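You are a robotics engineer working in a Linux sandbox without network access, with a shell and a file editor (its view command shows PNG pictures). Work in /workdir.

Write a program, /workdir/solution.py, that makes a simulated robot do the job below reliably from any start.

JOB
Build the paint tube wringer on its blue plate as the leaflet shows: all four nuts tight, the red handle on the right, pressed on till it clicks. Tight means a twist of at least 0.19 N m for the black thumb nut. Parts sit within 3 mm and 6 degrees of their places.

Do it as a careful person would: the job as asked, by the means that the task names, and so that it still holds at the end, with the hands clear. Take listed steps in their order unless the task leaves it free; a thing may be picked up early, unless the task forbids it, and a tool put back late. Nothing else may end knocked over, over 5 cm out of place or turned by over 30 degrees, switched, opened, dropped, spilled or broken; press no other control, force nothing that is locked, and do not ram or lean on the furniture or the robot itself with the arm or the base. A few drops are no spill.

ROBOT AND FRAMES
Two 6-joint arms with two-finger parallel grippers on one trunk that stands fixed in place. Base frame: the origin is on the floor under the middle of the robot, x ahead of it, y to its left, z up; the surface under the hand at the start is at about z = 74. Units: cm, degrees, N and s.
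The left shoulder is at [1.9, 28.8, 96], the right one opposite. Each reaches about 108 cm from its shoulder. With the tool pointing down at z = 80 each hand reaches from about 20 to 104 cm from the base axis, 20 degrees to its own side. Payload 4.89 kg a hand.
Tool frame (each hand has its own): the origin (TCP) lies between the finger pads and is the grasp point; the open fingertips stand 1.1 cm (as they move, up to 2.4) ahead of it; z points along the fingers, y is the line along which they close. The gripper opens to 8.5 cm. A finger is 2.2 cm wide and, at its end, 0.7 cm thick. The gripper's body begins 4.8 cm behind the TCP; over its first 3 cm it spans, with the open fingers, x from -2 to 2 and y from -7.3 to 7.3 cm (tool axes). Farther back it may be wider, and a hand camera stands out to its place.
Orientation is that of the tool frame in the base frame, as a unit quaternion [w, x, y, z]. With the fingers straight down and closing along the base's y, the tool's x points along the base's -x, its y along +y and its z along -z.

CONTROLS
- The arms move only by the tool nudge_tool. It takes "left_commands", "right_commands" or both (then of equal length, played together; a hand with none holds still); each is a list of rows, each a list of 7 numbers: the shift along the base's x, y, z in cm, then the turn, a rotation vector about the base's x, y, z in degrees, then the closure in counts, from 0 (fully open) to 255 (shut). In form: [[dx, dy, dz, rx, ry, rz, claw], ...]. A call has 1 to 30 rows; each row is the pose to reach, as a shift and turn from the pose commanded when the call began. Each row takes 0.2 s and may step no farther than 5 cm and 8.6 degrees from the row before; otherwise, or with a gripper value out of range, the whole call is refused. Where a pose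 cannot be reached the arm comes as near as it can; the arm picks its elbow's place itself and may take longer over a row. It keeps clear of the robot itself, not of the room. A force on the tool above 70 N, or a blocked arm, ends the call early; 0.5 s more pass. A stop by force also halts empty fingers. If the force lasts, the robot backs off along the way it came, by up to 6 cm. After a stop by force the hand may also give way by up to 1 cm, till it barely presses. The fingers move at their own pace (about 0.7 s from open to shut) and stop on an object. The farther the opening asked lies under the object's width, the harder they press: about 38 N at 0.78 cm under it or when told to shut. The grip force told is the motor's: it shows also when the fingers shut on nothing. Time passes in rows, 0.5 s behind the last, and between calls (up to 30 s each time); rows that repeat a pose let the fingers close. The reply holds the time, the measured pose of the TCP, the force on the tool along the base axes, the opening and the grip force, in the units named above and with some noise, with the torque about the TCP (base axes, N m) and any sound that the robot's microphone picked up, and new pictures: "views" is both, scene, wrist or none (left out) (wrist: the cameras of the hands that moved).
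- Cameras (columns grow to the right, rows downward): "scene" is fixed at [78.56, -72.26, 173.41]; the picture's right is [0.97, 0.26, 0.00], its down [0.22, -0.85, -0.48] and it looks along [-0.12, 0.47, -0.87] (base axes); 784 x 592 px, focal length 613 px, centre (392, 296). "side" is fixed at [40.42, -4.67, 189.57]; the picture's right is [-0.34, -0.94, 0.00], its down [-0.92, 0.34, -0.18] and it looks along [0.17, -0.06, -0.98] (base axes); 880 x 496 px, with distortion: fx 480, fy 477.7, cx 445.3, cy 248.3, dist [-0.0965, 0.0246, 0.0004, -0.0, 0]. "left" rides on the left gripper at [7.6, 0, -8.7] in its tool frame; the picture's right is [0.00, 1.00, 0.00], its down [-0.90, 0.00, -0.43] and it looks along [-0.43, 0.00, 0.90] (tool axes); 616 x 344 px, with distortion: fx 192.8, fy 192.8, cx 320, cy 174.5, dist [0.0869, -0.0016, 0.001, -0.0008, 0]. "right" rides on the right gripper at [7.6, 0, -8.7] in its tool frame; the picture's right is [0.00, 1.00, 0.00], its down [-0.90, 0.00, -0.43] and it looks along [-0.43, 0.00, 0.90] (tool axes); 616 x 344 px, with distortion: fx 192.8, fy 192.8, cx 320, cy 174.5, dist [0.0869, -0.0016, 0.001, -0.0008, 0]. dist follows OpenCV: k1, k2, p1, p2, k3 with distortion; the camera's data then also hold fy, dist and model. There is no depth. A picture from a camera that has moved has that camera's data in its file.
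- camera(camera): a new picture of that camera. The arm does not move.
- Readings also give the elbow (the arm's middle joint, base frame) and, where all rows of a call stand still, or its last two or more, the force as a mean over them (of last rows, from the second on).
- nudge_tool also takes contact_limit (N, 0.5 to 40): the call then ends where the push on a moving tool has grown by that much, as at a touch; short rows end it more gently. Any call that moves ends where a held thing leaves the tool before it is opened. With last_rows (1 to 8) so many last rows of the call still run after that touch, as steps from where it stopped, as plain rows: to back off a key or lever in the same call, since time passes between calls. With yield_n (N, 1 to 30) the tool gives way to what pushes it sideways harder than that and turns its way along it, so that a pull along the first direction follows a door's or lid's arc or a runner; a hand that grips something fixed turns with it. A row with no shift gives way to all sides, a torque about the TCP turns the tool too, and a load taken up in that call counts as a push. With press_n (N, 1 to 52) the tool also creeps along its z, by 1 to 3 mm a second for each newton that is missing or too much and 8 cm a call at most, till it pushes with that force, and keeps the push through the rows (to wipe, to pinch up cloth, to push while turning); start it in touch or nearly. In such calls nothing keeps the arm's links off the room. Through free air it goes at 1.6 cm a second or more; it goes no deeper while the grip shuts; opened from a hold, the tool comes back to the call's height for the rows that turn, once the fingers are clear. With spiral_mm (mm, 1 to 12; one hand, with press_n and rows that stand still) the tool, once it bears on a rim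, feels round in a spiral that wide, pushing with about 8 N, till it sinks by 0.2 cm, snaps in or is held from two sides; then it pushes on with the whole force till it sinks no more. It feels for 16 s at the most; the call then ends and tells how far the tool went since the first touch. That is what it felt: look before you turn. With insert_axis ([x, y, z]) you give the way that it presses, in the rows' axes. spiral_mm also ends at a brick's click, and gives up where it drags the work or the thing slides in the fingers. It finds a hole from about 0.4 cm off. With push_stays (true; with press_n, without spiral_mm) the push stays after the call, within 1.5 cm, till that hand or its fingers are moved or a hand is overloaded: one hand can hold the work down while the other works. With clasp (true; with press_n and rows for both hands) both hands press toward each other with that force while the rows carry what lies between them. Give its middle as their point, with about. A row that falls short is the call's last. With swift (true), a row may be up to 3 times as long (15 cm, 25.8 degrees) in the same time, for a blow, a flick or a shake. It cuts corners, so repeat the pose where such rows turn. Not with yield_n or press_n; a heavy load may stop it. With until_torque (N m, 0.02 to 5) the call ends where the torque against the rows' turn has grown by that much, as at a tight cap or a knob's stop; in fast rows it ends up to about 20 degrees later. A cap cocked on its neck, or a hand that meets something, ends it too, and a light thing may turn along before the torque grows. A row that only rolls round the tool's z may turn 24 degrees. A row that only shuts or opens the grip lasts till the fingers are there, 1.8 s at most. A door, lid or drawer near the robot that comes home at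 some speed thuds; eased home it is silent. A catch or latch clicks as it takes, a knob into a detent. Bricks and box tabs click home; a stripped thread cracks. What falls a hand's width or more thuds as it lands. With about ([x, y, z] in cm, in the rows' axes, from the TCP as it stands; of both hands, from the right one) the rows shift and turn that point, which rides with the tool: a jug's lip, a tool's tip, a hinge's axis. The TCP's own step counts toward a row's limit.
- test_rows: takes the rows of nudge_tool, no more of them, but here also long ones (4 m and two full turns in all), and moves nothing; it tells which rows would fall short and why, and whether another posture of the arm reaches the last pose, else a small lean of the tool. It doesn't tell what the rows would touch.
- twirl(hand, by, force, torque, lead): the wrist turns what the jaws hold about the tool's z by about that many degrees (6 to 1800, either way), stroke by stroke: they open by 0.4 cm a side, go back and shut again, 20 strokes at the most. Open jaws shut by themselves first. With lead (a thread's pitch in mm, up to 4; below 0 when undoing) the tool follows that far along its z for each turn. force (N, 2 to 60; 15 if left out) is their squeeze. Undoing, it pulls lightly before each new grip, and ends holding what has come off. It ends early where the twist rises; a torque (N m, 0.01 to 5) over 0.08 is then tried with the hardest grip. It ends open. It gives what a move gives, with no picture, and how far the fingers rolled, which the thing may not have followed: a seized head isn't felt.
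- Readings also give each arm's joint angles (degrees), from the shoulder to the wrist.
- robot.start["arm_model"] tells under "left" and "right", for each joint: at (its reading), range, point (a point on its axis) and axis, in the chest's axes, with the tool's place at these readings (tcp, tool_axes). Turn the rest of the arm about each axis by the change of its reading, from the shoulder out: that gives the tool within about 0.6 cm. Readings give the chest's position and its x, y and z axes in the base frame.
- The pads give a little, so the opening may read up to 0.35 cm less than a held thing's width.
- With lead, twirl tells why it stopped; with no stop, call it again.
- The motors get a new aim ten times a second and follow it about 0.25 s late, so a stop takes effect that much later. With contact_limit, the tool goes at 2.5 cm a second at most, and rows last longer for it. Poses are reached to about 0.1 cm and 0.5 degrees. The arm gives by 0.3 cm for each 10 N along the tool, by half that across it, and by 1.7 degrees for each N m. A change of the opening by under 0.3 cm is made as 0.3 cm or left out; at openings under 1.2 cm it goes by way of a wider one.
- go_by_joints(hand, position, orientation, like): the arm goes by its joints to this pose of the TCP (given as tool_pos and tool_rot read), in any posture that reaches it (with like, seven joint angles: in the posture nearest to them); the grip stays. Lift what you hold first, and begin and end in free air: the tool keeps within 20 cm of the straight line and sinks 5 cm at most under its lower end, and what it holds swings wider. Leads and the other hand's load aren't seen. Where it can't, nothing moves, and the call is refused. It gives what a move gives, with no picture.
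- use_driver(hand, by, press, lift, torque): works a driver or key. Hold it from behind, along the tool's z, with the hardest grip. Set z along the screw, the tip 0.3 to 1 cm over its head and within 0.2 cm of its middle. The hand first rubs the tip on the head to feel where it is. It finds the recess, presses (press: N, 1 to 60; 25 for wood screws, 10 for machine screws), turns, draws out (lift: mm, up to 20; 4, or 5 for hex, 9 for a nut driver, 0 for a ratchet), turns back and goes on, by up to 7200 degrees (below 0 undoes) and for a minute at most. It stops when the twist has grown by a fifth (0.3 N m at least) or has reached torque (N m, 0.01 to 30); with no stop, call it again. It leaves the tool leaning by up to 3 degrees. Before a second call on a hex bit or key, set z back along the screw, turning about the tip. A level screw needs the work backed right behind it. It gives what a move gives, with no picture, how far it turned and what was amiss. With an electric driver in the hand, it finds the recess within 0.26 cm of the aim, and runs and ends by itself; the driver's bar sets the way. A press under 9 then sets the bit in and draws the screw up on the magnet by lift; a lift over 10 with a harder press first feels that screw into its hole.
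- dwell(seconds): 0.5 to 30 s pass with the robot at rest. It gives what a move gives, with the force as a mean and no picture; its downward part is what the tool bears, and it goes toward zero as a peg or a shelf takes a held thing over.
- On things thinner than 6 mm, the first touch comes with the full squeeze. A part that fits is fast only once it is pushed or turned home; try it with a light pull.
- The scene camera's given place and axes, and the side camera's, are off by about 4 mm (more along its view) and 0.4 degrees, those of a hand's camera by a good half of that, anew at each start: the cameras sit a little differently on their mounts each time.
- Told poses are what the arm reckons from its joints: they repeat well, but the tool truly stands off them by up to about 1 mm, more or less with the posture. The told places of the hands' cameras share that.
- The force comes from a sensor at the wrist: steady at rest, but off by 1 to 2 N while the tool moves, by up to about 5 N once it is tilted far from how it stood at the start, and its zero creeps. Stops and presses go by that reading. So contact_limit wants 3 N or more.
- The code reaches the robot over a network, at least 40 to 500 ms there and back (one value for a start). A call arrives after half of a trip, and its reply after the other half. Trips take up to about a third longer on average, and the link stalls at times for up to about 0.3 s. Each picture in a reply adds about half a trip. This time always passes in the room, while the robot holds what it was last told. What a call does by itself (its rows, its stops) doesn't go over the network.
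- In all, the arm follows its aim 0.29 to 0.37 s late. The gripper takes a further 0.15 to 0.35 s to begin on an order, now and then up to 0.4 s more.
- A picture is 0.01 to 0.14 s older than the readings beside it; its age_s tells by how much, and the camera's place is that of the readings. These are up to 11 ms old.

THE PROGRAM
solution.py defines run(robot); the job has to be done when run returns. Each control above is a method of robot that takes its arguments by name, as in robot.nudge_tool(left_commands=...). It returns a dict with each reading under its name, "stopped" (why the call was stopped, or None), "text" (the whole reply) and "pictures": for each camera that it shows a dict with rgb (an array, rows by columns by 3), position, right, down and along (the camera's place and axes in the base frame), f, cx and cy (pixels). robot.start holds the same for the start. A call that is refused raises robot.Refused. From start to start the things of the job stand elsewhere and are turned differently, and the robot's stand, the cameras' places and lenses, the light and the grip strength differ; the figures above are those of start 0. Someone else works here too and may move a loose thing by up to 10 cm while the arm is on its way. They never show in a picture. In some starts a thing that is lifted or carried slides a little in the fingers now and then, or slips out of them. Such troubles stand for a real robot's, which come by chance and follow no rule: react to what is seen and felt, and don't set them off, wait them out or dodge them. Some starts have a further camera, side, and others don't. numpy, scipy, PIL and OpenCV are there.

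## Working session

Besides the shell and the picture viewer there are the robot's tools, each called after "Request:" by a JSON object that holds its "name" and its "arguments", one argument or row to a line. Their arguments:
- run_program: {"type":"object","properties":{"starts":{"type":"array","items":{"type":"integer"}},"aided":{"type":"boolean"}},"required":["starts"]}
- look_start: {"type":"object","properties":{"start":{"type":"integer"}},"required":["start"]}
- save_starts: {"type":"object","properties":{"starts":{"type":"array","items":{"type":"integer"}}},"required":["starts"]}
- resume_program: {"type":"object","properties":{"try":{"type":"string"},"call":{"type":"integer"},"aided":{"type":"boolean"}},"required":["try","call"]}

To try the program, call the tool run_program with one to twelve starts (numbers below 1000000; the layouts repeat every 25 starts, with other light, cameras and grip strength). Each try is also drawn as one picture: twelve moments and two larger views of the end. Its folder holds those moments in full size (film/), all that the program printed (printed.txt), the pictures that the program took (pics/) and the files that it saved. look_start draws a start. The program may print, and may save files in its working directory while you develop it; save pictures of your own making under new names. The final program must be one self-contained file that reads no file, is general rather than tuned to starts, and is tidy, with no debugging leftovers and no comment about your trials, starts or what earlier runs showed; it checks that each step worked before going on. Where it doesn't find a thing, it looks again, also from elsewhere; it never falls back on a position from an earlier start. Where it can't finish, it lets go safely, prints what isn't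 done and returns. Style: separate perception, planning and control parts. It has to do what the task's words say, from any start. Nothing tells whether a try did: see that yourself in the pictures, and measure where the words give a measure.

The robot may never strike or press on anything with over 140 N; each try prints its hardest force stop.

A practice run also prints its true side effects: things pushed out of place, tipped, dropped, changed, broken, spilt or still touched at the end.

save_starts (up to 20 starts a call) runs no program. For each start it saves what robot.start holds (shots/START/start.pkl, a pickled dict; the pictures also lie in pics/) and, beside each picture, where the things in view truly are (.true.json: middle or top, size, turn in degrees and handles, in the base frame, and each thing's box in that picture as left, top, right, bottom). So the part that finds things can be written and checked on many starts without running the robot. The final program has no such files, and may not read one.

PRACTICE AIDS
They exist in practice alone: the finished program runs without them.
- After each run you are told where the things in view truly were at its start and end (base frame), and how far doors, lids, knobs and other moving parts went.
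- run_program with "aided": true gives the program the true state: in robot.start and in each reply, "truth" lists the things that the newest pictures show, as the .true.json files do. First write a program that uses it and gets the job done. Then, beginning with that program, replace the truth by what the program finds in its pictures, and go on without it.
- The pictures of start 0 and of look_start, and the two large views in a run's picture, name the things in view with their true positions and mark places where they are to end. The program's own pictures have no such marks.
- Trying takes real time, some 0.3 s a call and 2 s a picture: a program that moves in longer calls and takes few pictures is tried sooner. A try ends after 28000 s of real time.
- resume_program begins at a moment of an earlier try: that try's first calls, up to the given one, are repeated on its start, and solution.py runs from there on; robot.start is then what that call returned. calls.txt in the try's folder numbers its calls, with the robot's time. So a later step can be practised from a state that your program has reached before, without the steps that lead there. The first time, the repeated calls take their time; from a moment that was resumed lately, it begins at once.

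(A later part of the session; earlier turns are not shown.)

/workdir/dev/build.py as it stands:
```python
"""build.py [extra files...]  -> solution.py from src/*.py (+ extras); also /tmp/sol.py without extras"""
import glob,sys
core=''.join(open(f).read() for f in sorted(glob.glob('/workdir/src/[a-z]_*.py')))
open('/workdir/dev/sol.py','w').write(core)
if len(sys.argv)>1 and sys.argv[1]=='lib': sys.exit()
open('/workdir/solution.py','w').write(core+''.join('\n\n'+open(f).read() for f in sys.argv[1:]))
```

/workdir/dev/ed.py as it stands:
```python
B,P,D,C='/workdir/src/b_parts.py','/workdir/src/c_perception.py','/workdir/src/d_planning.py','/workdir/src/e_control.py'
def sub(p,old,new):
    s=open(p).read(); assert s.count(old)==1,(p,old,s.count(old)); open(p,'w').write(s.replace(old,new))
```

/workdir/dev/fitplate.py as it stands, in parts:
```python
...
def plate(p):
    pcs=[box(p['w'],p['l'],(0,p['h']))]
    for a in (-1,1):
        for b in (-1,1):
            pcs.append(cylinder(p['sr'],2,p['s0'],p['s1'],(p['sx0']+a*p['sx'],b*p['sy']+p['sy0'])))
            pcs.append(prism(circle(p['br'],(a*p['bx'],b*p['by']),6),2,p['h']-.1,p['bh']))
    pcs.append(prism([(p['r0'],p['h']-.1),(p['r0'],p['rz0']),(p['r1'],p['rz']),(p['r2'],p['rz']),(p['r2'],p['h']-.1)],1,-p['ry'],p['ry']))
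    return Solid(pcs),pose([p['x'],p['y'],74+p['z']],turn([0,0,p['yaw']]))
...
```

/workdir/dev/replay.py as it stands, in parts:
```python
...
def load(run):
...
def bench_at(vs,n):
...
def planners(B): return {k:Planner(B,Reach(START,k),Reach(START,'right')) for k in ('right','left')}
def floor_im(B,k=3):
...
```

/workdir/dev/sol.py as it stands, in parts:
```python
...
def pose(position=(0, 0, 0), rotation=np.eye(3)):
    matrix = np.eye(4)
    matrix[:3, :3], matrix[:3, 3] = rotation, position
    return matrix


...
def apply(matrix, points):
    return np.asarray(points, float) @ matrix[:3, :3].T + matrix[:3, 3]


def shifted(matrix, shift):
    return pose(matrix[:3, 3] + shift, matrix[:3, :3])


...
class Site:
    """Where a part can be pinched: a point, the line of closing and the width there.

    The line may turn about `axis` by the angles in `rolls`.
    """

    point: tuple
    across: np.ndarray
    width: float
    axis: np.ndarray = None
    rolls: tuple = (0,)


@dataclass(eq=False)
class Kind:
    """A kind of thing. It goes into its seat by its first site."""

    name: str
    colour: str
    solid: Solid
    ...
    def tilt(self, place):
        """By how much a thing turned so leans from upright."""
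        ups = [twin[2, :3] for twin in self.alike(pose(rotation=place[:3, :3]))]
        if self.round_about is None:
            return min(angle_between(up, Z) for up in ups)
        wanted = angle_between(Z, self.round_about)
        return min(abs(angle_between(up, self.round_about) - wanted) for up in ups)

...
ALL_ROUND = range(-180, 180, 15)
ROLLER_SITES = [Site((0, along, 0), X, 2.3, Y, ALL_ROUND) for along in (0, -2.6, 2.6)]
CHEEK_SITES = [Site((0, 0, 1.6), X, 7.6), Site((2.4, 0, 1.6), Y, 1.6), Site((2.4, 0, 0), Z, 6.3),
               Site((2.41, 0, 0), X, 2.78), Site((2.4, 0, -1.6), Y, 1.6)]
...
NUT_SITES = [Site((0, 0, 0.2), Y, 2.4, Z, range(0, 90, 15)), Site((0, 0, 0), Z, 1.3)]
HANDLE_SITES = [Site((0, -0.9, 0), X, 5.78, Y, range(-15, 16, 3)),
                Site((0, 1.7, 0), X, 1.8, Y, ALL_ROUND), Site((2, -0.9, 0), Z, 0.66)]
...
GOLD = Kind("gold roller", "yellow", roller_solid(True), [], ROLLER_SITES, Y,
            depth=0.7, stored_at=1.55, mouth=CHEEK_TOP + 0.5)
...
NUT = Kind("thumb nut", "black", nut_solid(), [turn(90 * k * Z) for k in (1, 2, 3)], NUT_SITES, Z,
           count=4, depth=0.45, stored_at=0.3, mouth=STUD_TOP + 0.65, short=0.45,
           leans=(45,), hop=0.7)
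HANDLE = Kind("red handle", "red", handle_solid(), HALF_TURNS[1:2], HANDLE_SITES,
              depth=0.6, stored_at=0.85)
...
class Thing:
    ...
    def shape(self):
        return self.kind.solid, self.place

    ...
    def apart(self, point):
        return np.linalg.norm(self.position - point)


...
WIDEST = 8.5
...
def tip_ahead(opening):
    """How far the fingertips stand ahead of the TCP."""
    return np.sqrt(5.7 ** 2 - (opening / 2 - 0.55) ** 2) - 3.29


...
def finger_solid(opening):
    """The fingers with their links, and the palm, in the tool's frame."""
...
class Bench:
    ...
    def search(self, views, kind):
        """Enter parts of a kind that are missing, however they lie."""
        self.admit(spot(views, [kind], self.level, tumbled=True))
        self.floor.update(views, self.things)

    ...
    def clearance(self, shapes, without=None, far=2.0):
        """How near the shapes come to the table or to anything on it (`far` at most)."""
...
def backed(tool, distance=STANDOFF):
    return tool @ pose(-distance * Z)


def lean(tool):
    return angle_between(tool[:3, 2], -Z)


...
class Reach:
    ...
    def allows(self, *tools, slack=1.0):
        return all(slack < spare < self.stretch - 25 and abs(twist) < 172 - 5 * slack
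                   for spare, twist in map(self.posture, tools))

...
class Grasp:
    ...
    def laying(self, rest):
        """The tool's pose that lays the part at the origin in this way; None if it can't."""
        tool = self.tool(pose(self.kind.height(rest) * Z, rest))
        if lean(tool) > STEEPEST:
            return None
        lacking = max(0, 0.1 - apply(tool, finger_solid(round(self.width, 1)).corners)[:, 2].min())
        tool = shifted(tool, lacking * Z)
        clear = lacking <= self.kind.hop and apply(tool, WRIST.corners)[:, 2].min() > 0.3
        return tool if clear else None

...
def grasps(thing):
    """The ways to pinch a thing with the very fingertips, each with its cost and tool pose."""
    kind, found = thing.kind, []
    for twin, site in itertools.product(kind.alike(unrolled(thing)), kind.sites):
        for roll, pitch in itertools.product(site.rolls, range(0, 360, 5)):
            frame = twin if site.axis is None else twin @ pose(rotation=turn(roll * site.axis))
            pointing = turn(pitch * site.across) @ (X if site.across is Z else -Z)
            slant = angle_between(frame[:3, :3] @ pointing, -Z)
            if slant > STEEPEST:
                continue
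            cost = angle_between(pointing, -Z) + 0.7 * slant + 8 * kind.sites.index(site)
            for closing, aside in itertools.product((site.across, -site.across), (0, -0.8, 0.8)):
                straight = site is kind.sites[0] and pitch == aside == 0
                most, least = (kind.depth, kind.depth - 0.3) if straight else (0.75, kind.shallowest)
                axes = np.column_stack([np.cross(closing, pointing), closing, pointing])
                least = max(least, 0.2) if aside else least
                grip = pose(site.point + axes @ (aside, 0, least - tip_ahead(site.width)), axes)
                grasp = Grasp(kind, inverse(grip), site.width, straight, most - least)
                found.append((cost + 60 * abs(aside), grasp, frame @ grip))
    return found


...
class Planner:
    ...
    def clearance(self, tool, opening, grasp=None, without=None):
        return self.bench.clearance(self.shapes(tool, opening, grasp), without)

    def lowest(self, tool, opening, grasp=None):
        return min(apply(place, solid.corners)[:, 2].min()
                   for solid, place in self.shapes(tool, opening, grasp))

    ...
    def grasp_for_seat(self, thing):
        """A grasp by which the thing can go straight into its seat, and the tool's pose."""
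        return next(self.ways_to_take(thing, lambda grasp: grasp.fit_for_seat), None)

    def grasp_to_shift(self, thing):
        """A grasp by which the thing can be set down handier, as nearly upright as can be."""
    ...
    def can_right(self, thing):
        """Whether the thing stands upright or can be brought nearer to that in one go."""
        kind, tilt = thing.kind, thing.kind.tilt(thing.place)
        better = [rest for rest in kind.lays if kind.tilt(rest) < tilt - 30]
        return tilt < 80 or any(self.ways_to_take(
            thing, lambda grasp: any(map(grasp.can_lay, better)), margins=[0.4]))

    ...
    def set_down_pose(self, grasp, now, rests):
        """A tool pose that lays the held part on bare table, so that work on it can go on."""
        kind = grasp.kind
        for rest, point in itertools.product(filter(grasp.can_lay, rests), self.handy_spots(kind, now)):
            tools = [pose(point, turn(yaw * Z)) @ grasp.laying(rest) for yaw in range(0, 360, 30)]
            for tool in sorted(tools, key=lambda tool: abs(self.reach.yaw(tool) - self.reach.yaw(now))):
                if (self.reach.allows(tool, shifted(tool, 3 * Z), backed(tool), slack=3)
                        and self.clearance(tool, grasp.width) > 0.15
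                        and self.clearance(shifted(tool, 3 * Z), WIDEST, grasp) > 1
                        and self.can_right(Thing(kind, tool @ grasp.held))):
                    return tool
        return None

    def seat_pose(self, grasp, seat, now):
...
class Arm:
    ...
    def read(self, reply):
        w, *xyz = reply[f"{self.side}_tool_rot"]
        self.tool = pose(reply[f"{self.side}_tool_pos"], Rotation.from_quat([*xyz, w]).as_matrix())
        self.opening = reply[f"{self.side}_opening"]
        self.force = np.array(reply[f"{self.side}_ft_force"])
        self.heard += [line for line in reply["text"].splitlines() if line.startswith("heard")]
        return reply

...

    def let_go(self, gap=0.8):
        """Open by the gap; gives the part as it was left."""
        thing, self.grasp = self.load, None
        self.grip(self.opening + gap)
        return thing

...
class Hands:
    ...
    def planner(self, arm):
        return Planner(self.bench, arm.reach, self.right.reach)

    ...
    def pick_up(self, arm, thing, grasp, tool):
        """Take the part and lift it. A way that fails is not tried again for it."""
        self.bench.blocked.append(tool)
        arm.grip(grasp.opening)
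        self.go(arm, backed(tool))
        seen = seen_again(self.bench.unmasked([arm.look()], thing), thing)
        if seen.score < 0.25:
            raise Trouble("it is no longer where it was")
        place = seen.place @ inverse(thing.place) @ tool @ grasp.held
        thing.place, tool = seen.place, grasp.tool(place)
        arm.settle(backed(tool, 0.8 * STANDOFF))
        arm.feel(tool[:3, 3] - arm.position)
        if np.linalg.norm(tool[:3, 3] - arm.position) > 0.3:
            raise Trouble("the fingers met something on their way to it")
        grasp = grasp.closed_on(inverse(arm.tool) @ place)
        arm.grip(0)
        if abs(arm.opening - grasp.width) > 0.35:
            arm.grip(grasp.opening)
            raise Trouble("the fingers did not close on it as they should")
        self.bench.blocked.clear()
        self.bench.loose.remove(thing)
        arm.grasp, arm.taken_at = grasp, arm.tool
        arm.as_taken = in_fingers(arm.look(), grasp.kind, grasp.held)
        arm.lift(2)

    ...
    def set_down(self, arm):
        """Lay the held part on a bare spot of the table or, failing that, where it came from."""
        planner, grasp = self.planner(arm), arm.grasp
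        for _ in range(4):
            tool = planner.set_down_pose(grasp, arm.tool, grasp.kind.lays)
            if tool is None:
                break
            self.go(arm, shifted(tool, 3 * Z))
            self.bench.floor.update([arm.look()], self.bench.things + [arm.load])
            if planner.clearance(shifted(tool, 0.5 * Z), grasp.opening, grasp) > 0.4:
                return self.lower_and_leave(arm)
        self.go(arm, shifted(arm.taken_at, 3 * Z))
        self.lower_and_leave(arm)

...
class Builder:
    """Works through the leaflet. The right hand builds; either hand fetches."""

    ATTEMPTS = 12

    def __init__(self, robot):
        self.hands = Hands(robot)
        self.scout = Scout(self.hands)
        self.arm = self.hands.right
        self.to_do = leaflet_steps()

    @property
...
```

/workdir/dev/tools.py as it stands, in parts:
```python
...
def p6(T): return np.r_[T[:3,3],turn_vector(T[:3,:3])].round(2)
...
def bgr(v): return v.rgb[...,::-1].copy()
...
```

```bash
cd /workdir; export OMP_NUM_THREADS=1; cat > dev/slips.py <<'E'
import sys,glob,re
for f in sorted(glob.glob(f'/workdir/runs/{sys.argv[1]}*/trace.txt')):
    L=open(f).read().split('\n'); g=loc=inf=None; drop=False; last=''
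    for l in L:
        if '= locate' in l: loc=l
        if re.search(r'= grasp_\w+ \[',l): g=l; drop=False
        if '= in_fingers' in l and 'pick_up' in last: inf=l
        if '! DROP' in l: drop=True
        if l.startswith('#'): last=l
        if 'TROUBLE' in l and ('slipped' in l or 'left the tool' in l or 'not close' in l or 'met some' in l) and not drop:
            print(f[18:25],re.sub(r' \[.*tilt(\d+) sc.*',r' t\1',loc[12:]),re.search(r'Grasp\(.*?\)',g)[0][6:].replace('  ',' '),'|',re.sub(r' \[.*?\] yaw\S+',' ',last.split(' F ')[0])[:70], l[12:34])
E
python dev/slips.py 013 | grep -v "t78 red handle"; cat > /tmp/a.py <<'E'
import sys; sys.path.insert(0,'/workdir/dev')
from replay import *
vs=load('013_start82'); a=[v for v in vs if 'inspect' in v.tag][-1]
B=bench_at(vs,a.n); f=floor_im(B,2)
vs=load('013_start78'); b=[v for v in vs if 'inspect' in v.tag and v.n>725][0]
top=np.hstack([bgr(a),bgr(b)]); bot=np.hstack(f); bot=np.pad(bot,((0,0),(0,top.shape[1]-bot.shape[1]),(0,0)))
cv2.imwrite('v/a.png',np.vstack([top,bot]))
E
timeout 300 python -u /tmp/a.py
```

```text
start76 red bar t13 [ 0.   0.   1.39 127.28 127.28  0. ] w7.6 o8.5 seat1) | #516 1152s r fit>lower_into>line_up>go>move  ln8  it has slipped out of
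start76 red bar t0 [  0.   0.   1.09 127.28 -127.28  0. ] w7.6 o8.5 seat1) | #562 1253s r fit>lower_into>line_up>go>move  ln0  it has slipped out of
start76 thumb nut t88 [ -0.   0.   1.66 -90.   0.   0. ] w1.3 o2.5 seat0) | #938 2172s r fetch>set_down>go>move  ln2  it has slipped out of
start76 red handle t14 [ 0.9  0.   1.61 127.28 127.28  0. ] w5.8 o7.0 seat1) | #1127 3030s r fetch>pick_up>grip  ln6  the fingers did not c
start77 cheek t0 [  0.   0.   2.04 127.28 -127.28  0. ] w7.6 o8.5 seat1) | #64 189s r fit>lower_into>line_up>go>move  ln0  it has slipped out of
start80 cheek t0 [ 0.   0.   2.04 127.28 127.28  0. ] w7.6 o8.5 seat0) | #78 213s l fetch>set_down>go>move  ln0  it has slipped out of
start80 cheek t0 [ 0.   0.   2.04 127.28 127.28  0. ] w7.6 o8.5 seat0) | #79 214s l recover>withdraw>move  ln1  the left arm fell sho
start80 bronze block t0 [ 0.   0.   1.87 180.  -0.   0. ] w2.4 o3.6 seat1) | #229 577s r fit>lower_into>line_up>go>move  ln0  it has slipped out of
start80 black spacer t0 [ 0.   0.   2.47 180.  -0.   0. ] w2.4 o3.6 seat1) | #308 750s r fit>lower_into>line_up>go>move  ln0  it has slipped out of
start80 red bar t0 [ 0.   0.   1.09 127.28 127.28  0. ] w7.6 o8.5 seat1) | #638 1474s r fit>lower_into>line_up>go>move  ln0  it has slipped out of
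start80 thumb nut t46 [ 0.   0.   2.27  0.  180.   0. ] w2.4 o3.6 seat1) | #900 2528s r fit>lower_into>line_up>go>move  ln20  it has slipped out of
start81 red bar t0 [  0.   0.   1.09 127.28 -127.28  0. ] w7.6 o8.5 seat1) | #510 1306s r fit>lower_into>line_up>go>move  ln1  it has slipped out of
start82 bronze block t0 [ 0.   0.   1.87 180.  -0.   0. ] w2.4 o3.6 seat1) | #215 532s r fit>lower_into>line_up>go>move  ln0  it has slipped out of
start82 bronze block t0 [ 0.   0.   2.8 127.28 127.28  0. ] w2.8 o3.5 seat0) | #341 832s r fetch>pick_up>grip  ln0  the fingers did not c
start83 black spacer t0 [ 0.   0.   2.47  0.  180.   0. ] w2.4 o3.6 seat1) | #363 808s r fit>lower_into>line_up>go>move  ln0  it has slipped out of
```

View /workdir/v/a.png

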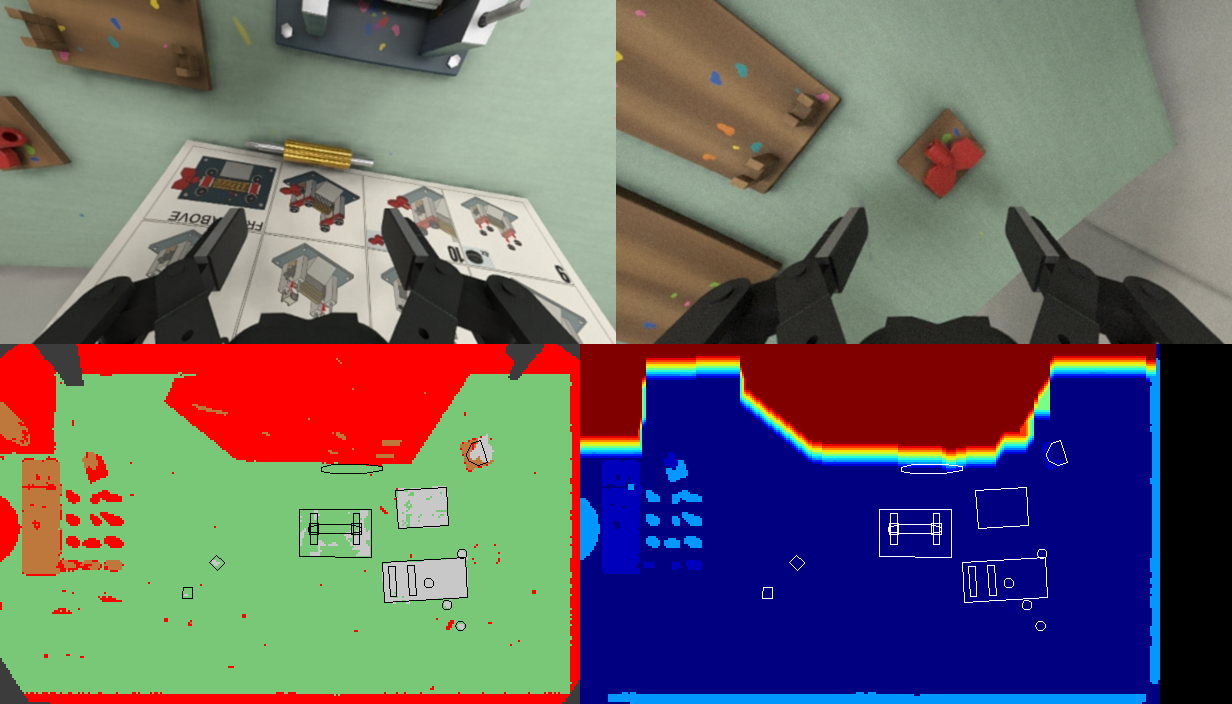

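```bash
cd /workdir; show(){ n=$(grep -n "^#$2 " runs/013_start$1/trace.txt | cut -d: -f1); sed -n "$((n-$3)),$((n))p" runs/013_start$1/trace.txt | sed -E 's/fit>lower_into>line_up>//; s/fetch>//; s/the commanded pose.*//' | cut -c1-190; echo; }; show 82 215 7; show 81 510 7; show 80 638 6; show 83 363 6; show 80 229 6; show 76 562 6; show 76 1127 9
```

```text
#210 522s r pick_up>settle>creep>move [79.05 -6.96 79.89] yaw30 ln0 F [0.5 0.9 1.4] w 3.64 
#211 525s r pick_up>feel [79.05 -6.97 76.68] yaw30 ln0 F [0.5 0.9 1.3] w 3.64 
#212 526s r pick_up>grip [79.11 -6.96 76.67] yaw30 ln0 F [0.6 1.  1.2] w 2.41 
#213 528s r pick_up>look [79.11 -6.96 76.67] yaw30 ln0 F [0.6 1.2 1. ] w 2.41 
   = in_fingers bronze block d[ 0.   -0.01  0.01] r[-0.01  0.37  0.01] hits0.87 TRUE-[-0.03 -0.04 -0.  ] tilt 0 cpu0.0
#214 529s r pick_up>lift>move [79.11 -6.99 78.7 ] yaw30 ln0 F [0.3 1.1 0.2] w 2.41 
   = seat_pose [  78.47  -18.73   78.25   -0.07 -180.      0.  ] cpu0.0
#215 532s r go>move [ 78.7  -14.03  89.13] yaw12 ln0 F [0.3 0.7 1. ] w 0.0 ['heard: thud', 'stopped in row 8 (right hand): the held thing left the tool; 

#505 1295s r pick_up>settle>creep>move [ 64.96 -35.36  80.51] yaw-95 ln1 F [-0.9 -0.7  0.2] w 8.45 
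#506 1298s r pick_up>feel [ 64.99 -35.44  77.29] yaw-95 ln1 F [-0.6 -0.4  0. ] w 8.45 
#507 1301s r pick_up>grip [ 64.99 -35.44  77.3 ] yaw-95 ln1 F [-0.8 -0.4  0.1] w 7.59 
#508 1302s r pick_up>look [ 64.99 -35.44  77.3 ] yaw-95 ln1 F [-0.8 -0.3  0. ] w 7.59 
   = in_fingers red bar d[-0.05 -0.    0.06] r[-0.05 -0.45  0.07] hits0.85 TRUE-[ 0.02 -0.   -0.07] tilt 0 cpu0.0
#509 1304s r pick_up>lift>move [ 64.96 -35.45  79.24] yaw-95 ln1 F [-1.1 -0.3 -1.2] w 7.59 
   = seat_pose [ 68.5  -19.28  82.73 127.23 127.17  -0.17] cpu0.0
#510 1306s r go>move [ 65.51 -33.04  86.57] yaw-94 ln1 F [-0.4 -0.3 -0.1] w 1.51 ['stopped in row 5 (right hand): the held thing left the tool; 

#634 1468s r pick_up>feel [ 67.05 -38.56  77.31] yaw58 ln0 F [ 0.2  1.3 -1. ] w 8.47 
#635 1470s r pick_up>grip [ 67.05 -38.49  77.33] yaw58 ln0 F [-0.1  1.1  0. ] w 7.6 
#636 1470s r pick_up>look [ 67.05 -38.49  77.33] yaw58 ln0 F [-0.3  0.9  0. ] w 7.6 
   = in_fingers red bar d[0.02 0.01 0.05] r[ 0.07 -0.11 -0.1 ] hits0.91 TRUE-[-0.06 -0.05 -0.06] tilt 0 cpu0.0
#637 1472s r pick_up>lift>move [ 67.05 -38.5   79.3 ] yaw58 ln0 F [ 0.1  0.5 -1.2] w 7.6 
   = seat_pose [  78.5   -19.3    82.73  127.18 -127.12    0.28] cpu0.0
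#638 1474s r go>move [ 70.02 -33.46  86.49] yaw67 ln0 F [ 0.   0.5 -0.9] w 2.36 ['stopped in row 6 (right hand): the held thing left the tool; 

#359 802s r pick_up>feel [56.11 -7.69 77.84] yaw-5 ln0 F [-0.3  0.  -0.2] w 3.6 
#360 803s r pick_up>grip [56.11 -7.69 77.84] yaw-5 ln0 F [-0.2 -0.2 -0.2] w 2.39 
#361 804s r pick_up>look [56.11 -7.69 77.84] yaw-5 ln0 F [-0.2  0.  -0.3] w 2.39 
   = in_fingers black spacer d[-0.08  0.    0.08] r[-0.07 -1.63  0.13] hits0.75 TRUE-[-0.1   0.01  0.04] tilt 0 cpu0.0
#362 806s r pick_up>lift>move [56.11 -7.66 79.87] yaw-5 ln0 F [ 0.  -0.4 -1. ] w 2.39 
   = seat_pose [ 68.58 -24.3   80.84  -0.05 179.98   0.  ] cpu0.0
#363 808s r go>move [ 61.19 -14.53  90.16] yaw-3 ln0 F [-0.6  0.1 -1.1] w 0.0 ['heard: thud', 'stopped in row 8 (right hand): the held thing left the tool; 

#225 570s r pick_up>feel [85.55 -2.56 76.65] yaw75 ln0 F [ 0.1  0.  -0.2] w 3.61 
#226 572s r pick_up>grip [85.55 -2.54 76.66] yaw75 ln0 F [0.1 0.4 0.5] w 2.39 
#227 573s r pick_up>look [85.55 -2.55 76.66] yaw75 ln0 F [0.2 0.4 0.3] w 2.39 
   = in_fingers bronze block d[-0.06 -0.01  0.1 ] r[-0.02 -1.23  0.1 ] hits0.85 TRUE-[ 0.02 -0.04  0.05] tilt 0 cpu0.0
#228 575s r pick_up>lift>move [85.54 -2.53 78.72] yaw75 ln0 F [-0.2 -0.2 -2. ] w 2.39 
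   = seat_pose [ 78.45 -19.25  78.17  -0.05 179.84   0.  ] cpu0.0
#229 577s r go>move [82.59 -9.32 88.98] yaw45 ln0 F [-0.5 -0.5 -0.9] w 0.0 ['heard: thud', 'stopped in row 9 (right hand): the held thing left the tool; 

#558 1247s r pick_up>feel [ 56.95 -14.88  75.65] yaw90 ln0 F [-0.4  0.   0.7] w 8.43 
#559 1249s r pick_up>grip [ 56.95 -14.88  75.64] yaw90 ln0 F [ 0.  -0.6  0.8] w 7.59 
#560 1250s r pick_up>look [ 56.95 -14.88  75.64] yaw90 ln0 F [-0.2 -0.3  0.9] w 7.59 
   = in_fingers red bar d[-0.04 -0.    0.03] r[-0.02  1.21  0.03] hits0.89 TRUE-[-0.05 -0.07  0.03] tilt 0 cpu0.0
#561 1252s r pick_up>lift>move [ 56.95 -14.87  77.6 ] yaw90 ln0 F [-0.8 -0.3 -1.2] w 7.59 
   = seat_pose [  73.53  -14.34   82.73 -127.29  127.18    0.09] cpu0.0
#562 1253s r go>move [ 57.67 -14.85  86.55] yaw90 ln0 F [-1.1  0.  -0.3] w 4.38 ['stopped in row 5 (right hand): the held thing left the tool; 

#1119 3016s r pick_up>go>move [ 80.96 -44.02  83.17] yaw-57 ln6 F [ 1.   0.1 -1. ] w 7.03 
#1120 3018s r pick_up>go>creep>move [ 80.99 -44.03  80.73] yaw-57 ln5 F [ 0.8  0.  -1.1] w 7.03 
#1121 3019s r pick_up>look [ 80.99 -44.03  80.74] yaw-57 ln5 F [ 0.7 -0.1 -1.3] w 7.03 
   = seen_again red handle [ 80.68 -43.83  75.08  -8.99  10.99  32.83] tilt14 sc0.66 ev0  cpu0.0
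#1122 3020s r pick_up>settle>creep>move [ 80.93 -44.22  79.95] yaw-56 ln5 F [ 1.2  0.4 -0.8] w 7.03 
#1123 3022s r pick_up>settle>creep>move [ 81.03 -44.1   79.96] yaw-56 ln5 F [ 0.7  0.1 -1. ] w 7.03 
#1124 3023s r pick_up>settle>creep>move [ 81.01 -44.23  79.96] yaw-57 ln6 F [ 1.   0.  -1.3] w 7.03 
#1125 3025s r pick_up>feel [ 81.09 -44.42  76.75] yaw-57 ln6 F [ 1.   0.  -0.9] w 7.03 
#1126 3027s r pick_up>grip [ 81.03 -44.61  77.69] yaw-57 ln5 F [-7.5 -5.  16.4] w 3.71 
#1127 3030s r pick_up>grip [ 81.04 -44.62  77.71] yaw-57 ln6 F [ 0.5 -0.3 -1.5] w 7.07 
```

```bash
cd /workdir; export OMP_NUM_THREADS=1; python - <<'E'
import sys; sys.path.insert(0,'dev')
from ed import *
sub(B,'''    rolls: tuple = (0,)

''','''    rolls: tuple = (0,)
    thin: bool = False  # whether a finger may pass over the part's edge when the line is turned
    keep_off: float = 0.0  # how far from the point the fingertips have to stay

    def extra_depth(self, roll):
        sag = self.thin * self.width / 2 * abs(np.sin(np.radians(roll)))
        return max(sag - 0.2, 0) - self.keep_off

''')
sub(B,'''ROLLER_SITES = [Site((0, along, 0), X, 2.3, Y, ALL_ROUND) for along in (0, -2.6, 2.6)]
''','''ROLLER_SITES = [*(Site((0, along, 0), X, 2.3, Y, ALL_ROUND) for along in (0, -2.6, 2.6)),
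                Site((0, 0, 0), Y, 7.8, keep_off=0.85)]
''')
sub(B,'range(-15, 16, 3)),','range(-15, 16, 3), thin=True),')
sub(D,'''                least = max(least, 0.2) if aside else least
                grip = pose(site.point + axes @ (aside, 0, least - tip_ahead(site.width)), axes)
''','''                least = max(least, 0.2) if aside else least
                ahead = least + site.extra_depth(roll) - tip_ahead(site.width)
                grip = pose(site.point + axes @ (aside, 0, ahead), axes)
''')
sub(D,'''        lacking = max(0, 0.1 - apply(tool, finger_solid(round(self.width, 1)).corners)[:, 2].min())
''','''        fingers = [finger_solid(round(opening, 1)).corners for opening in (self.width, self.opening)]
        lacking = max(0, 0.1 - apply(tool, np.vstack(fingers))[:, 2].min())
''')
sub(D,'''                if (self.reach.allows(tool, shifted(tool, 3 * Z), backed(tool), slack=3)
                        and self.clearance(tool, grasp.width) > 0.15
                        and self.clearance(shifted(tool, 3 * Z), WIDEST, grasp) > 1
                        and self.can_right(Thing(kind, tool @ grasp.held))):
                    return tool
        return None
''','''                if self.can_leave(grasp, tool) and self.can_right(Thing(kind, tool @ grasp.held)):
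                    return tool
        return None

    def can_leave(self, grasp, tool):
        """Whether there is room to lower the held part to this pose and to let go of it."""
        return (self.reach.allows(tool, shifted(tool, 3 * Z), backed(tool), slack=3)
                and self.clearance(shifted(tool, 0.3 * Z), grasp.opening, grasp) > 0.3
                and self.clearance(shifted(tool, 3 * Z), grasp.opening, grasp) > 1)
''')
sub(C,'''            if planner.clearance(shifted(tool, 0.5 * Z), grasp.opening, grasp) > 0.4:
''','''            if planner.can_leave(grasp, tool):
''')
sub(C,'''        arm.grip(0)
        if abs(arm.opening - grasp.width) > 0.35:
''','''        arm.squeeze(grasp.width)
        if abs(arm.opening - grasp.width) > 0.35:
''')
sub(C,'''    def let_go(self, gap=0.8):
''','''    def squeeze(self, width):
        """Grip with full force, without letting the fingers run on if nothing is there."""
        self.grip(width - 1.0)

    def let_go(self, gap=0.8):
''')
sub(C,'ATTEMPTS = 12','ATTEMPTS = 20')
E
python dev/build.py lib; cat > /tmp/a.py <<'E'
import sys; sys.path.insert(0,'/workdir/dev')
from replay import *
def chain(run,n,kind,pick=None):
    vs=load(run); B=bench_at(vs,n); PL=planners(B); xs=[t for t in B.loose if t.kind is kind]
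    x=min(xs,key=lambda t:t.apart(B.plate.position)); t0=time.time(); print(run,p6(x.place),'tilt',kind.tilt(x.place))
    for i in range(4):
        g=PL['right'].grasp_for_seat(x)
        if g: print('  seat',p6(g[0].held),'lean',lean(g[1]),'low',PL['right'].lowest(g[1],g[0].width)); break
        g=PL['right'].grasp_to_shift(x)
        if not g: print('  NONE'); break
        B.loose.remove(x); T=PL['right'].set_down_pose(g[0],g[1],kind.lays); x=Thing(kind,T@g[0].held); B.loose.append(x)
        print('  shift w',g[0].width,p6(g[0].held),'lean %.0f -> %.0f'%(lean(g[1]),lean(T)),p6(x.place),'tilt %.0f'%kind.tilt(x.place))
    print('  t',time.time()-t0)
chain('013_start82',535,GOLD); chain('013_start78',736,HANDLE); chain('013_start76',1121,HANDLE); chain('013_start77',735,NUT)
E
timeout 550 python -u /tmp/a.py; grep -E "grasp_for_seat.*w5.8" runs/009_start53/trace.txt; grep -E "cpu[0-9]{2,}" runs/013_start83/trace.txt | cut -c1-100,150-250 | head
```

```text
013_start82 [ 93.5  -27.42  75.27   0.28   4.4    0.62] tilt 0.30554823238159656
  NONE
  t 13.974978923797607
013_start78 [ 98.73 -58.22  75.81   0.    -0.     3.15] tilt 0.00011459347208369784
  seat [  0.9    0.     1.06 127.28 127.28   0.  ] lean 9.000000001831491 low 74.40808117711296
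  t 0.6339602470397949
013_start76 [ 80.69 -43.78  75.08  -8.97  11.    32.62] tilt 14.001207831834781
  seat [  0.9    0.     1.36 127.28 127.28   0.  ] lean 6.666582207580108 low 74.27053704407359
  t 0.48190808296203613
013_start77 [ 59.12 -28.68  75.21  25.01  87.52  25.77] tilt 89.99988540188482
  shift w 1.3 [ -0.     0.     1.98 -90.     0.     0.  ] lean 0 -> 45 [ 59.   -27.    75.61  35.18  35.18  84.92] tilt 45
  shift w 2.4 [   0.03    0.      1.98   -0.   -170.     -0.  ] lean 35 -> 10 [ 59.   -27.    74.68   0.     0.     0.  ] tilt 0
  seat [  0.     0.     2.12 180.    -0.     0.  ] lean 0.00011459347208369784 low 74.43496337996513
  t 2.8692429065704346
   = grasp_for_seat [Grasp([  0.9    0.     1.31 127.28 127.28   0.  ] w5.8 o7.0 seat1), [ 98.42 -59.12  77.07 116.   122.83  16.17]] cpu0.2
   = grasp_for_seat [Grasp([  0.9    0.     1.31 127.28 127.28   0.  ] w5.8 o7.0 seat1), [ 99.77 -59.25  77.06 116.18 122.63  16.15]] cpu0.1
      cheek [79.2   7.41 77.16 -0.   -0.   81.68] tilt0 sc0.62 ev260 TRUE-[ 0.   -0.01 -0.06] tilt 0
      thumb nut [ 64.13 -48.44  75.03   0.     0.    -6.35] tilt0 sc0.73 ev106 TRUE-[-0.03  0.04  0.
   = set_down_pose None cpu101.4
   = set_down_pose None cpu106.8
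   = set_down_pose None cpu107.8
   = set_down_pose None cpu104.0
   = set_down_pose None cpu109.1
   = set_down_pose None cpu103.9
   = grasp_to_shift [Grasp([ -0.63   0.     1.94   0.   -60.     0.  ] w2.4 o3.6 seat0), [  65.4   -
```

```bash
cd /workdir; ls; wc -l src/*.py
```

```text
dev
pics
runs
shots
solution.py
src
start0
trace.txt
v
  197 src/a_geometry.py
  267 src/b_parts.py
  678 src/c_perception.py
  362 src/d_planning.py
  565 src/e_control.py
 2069 total
```

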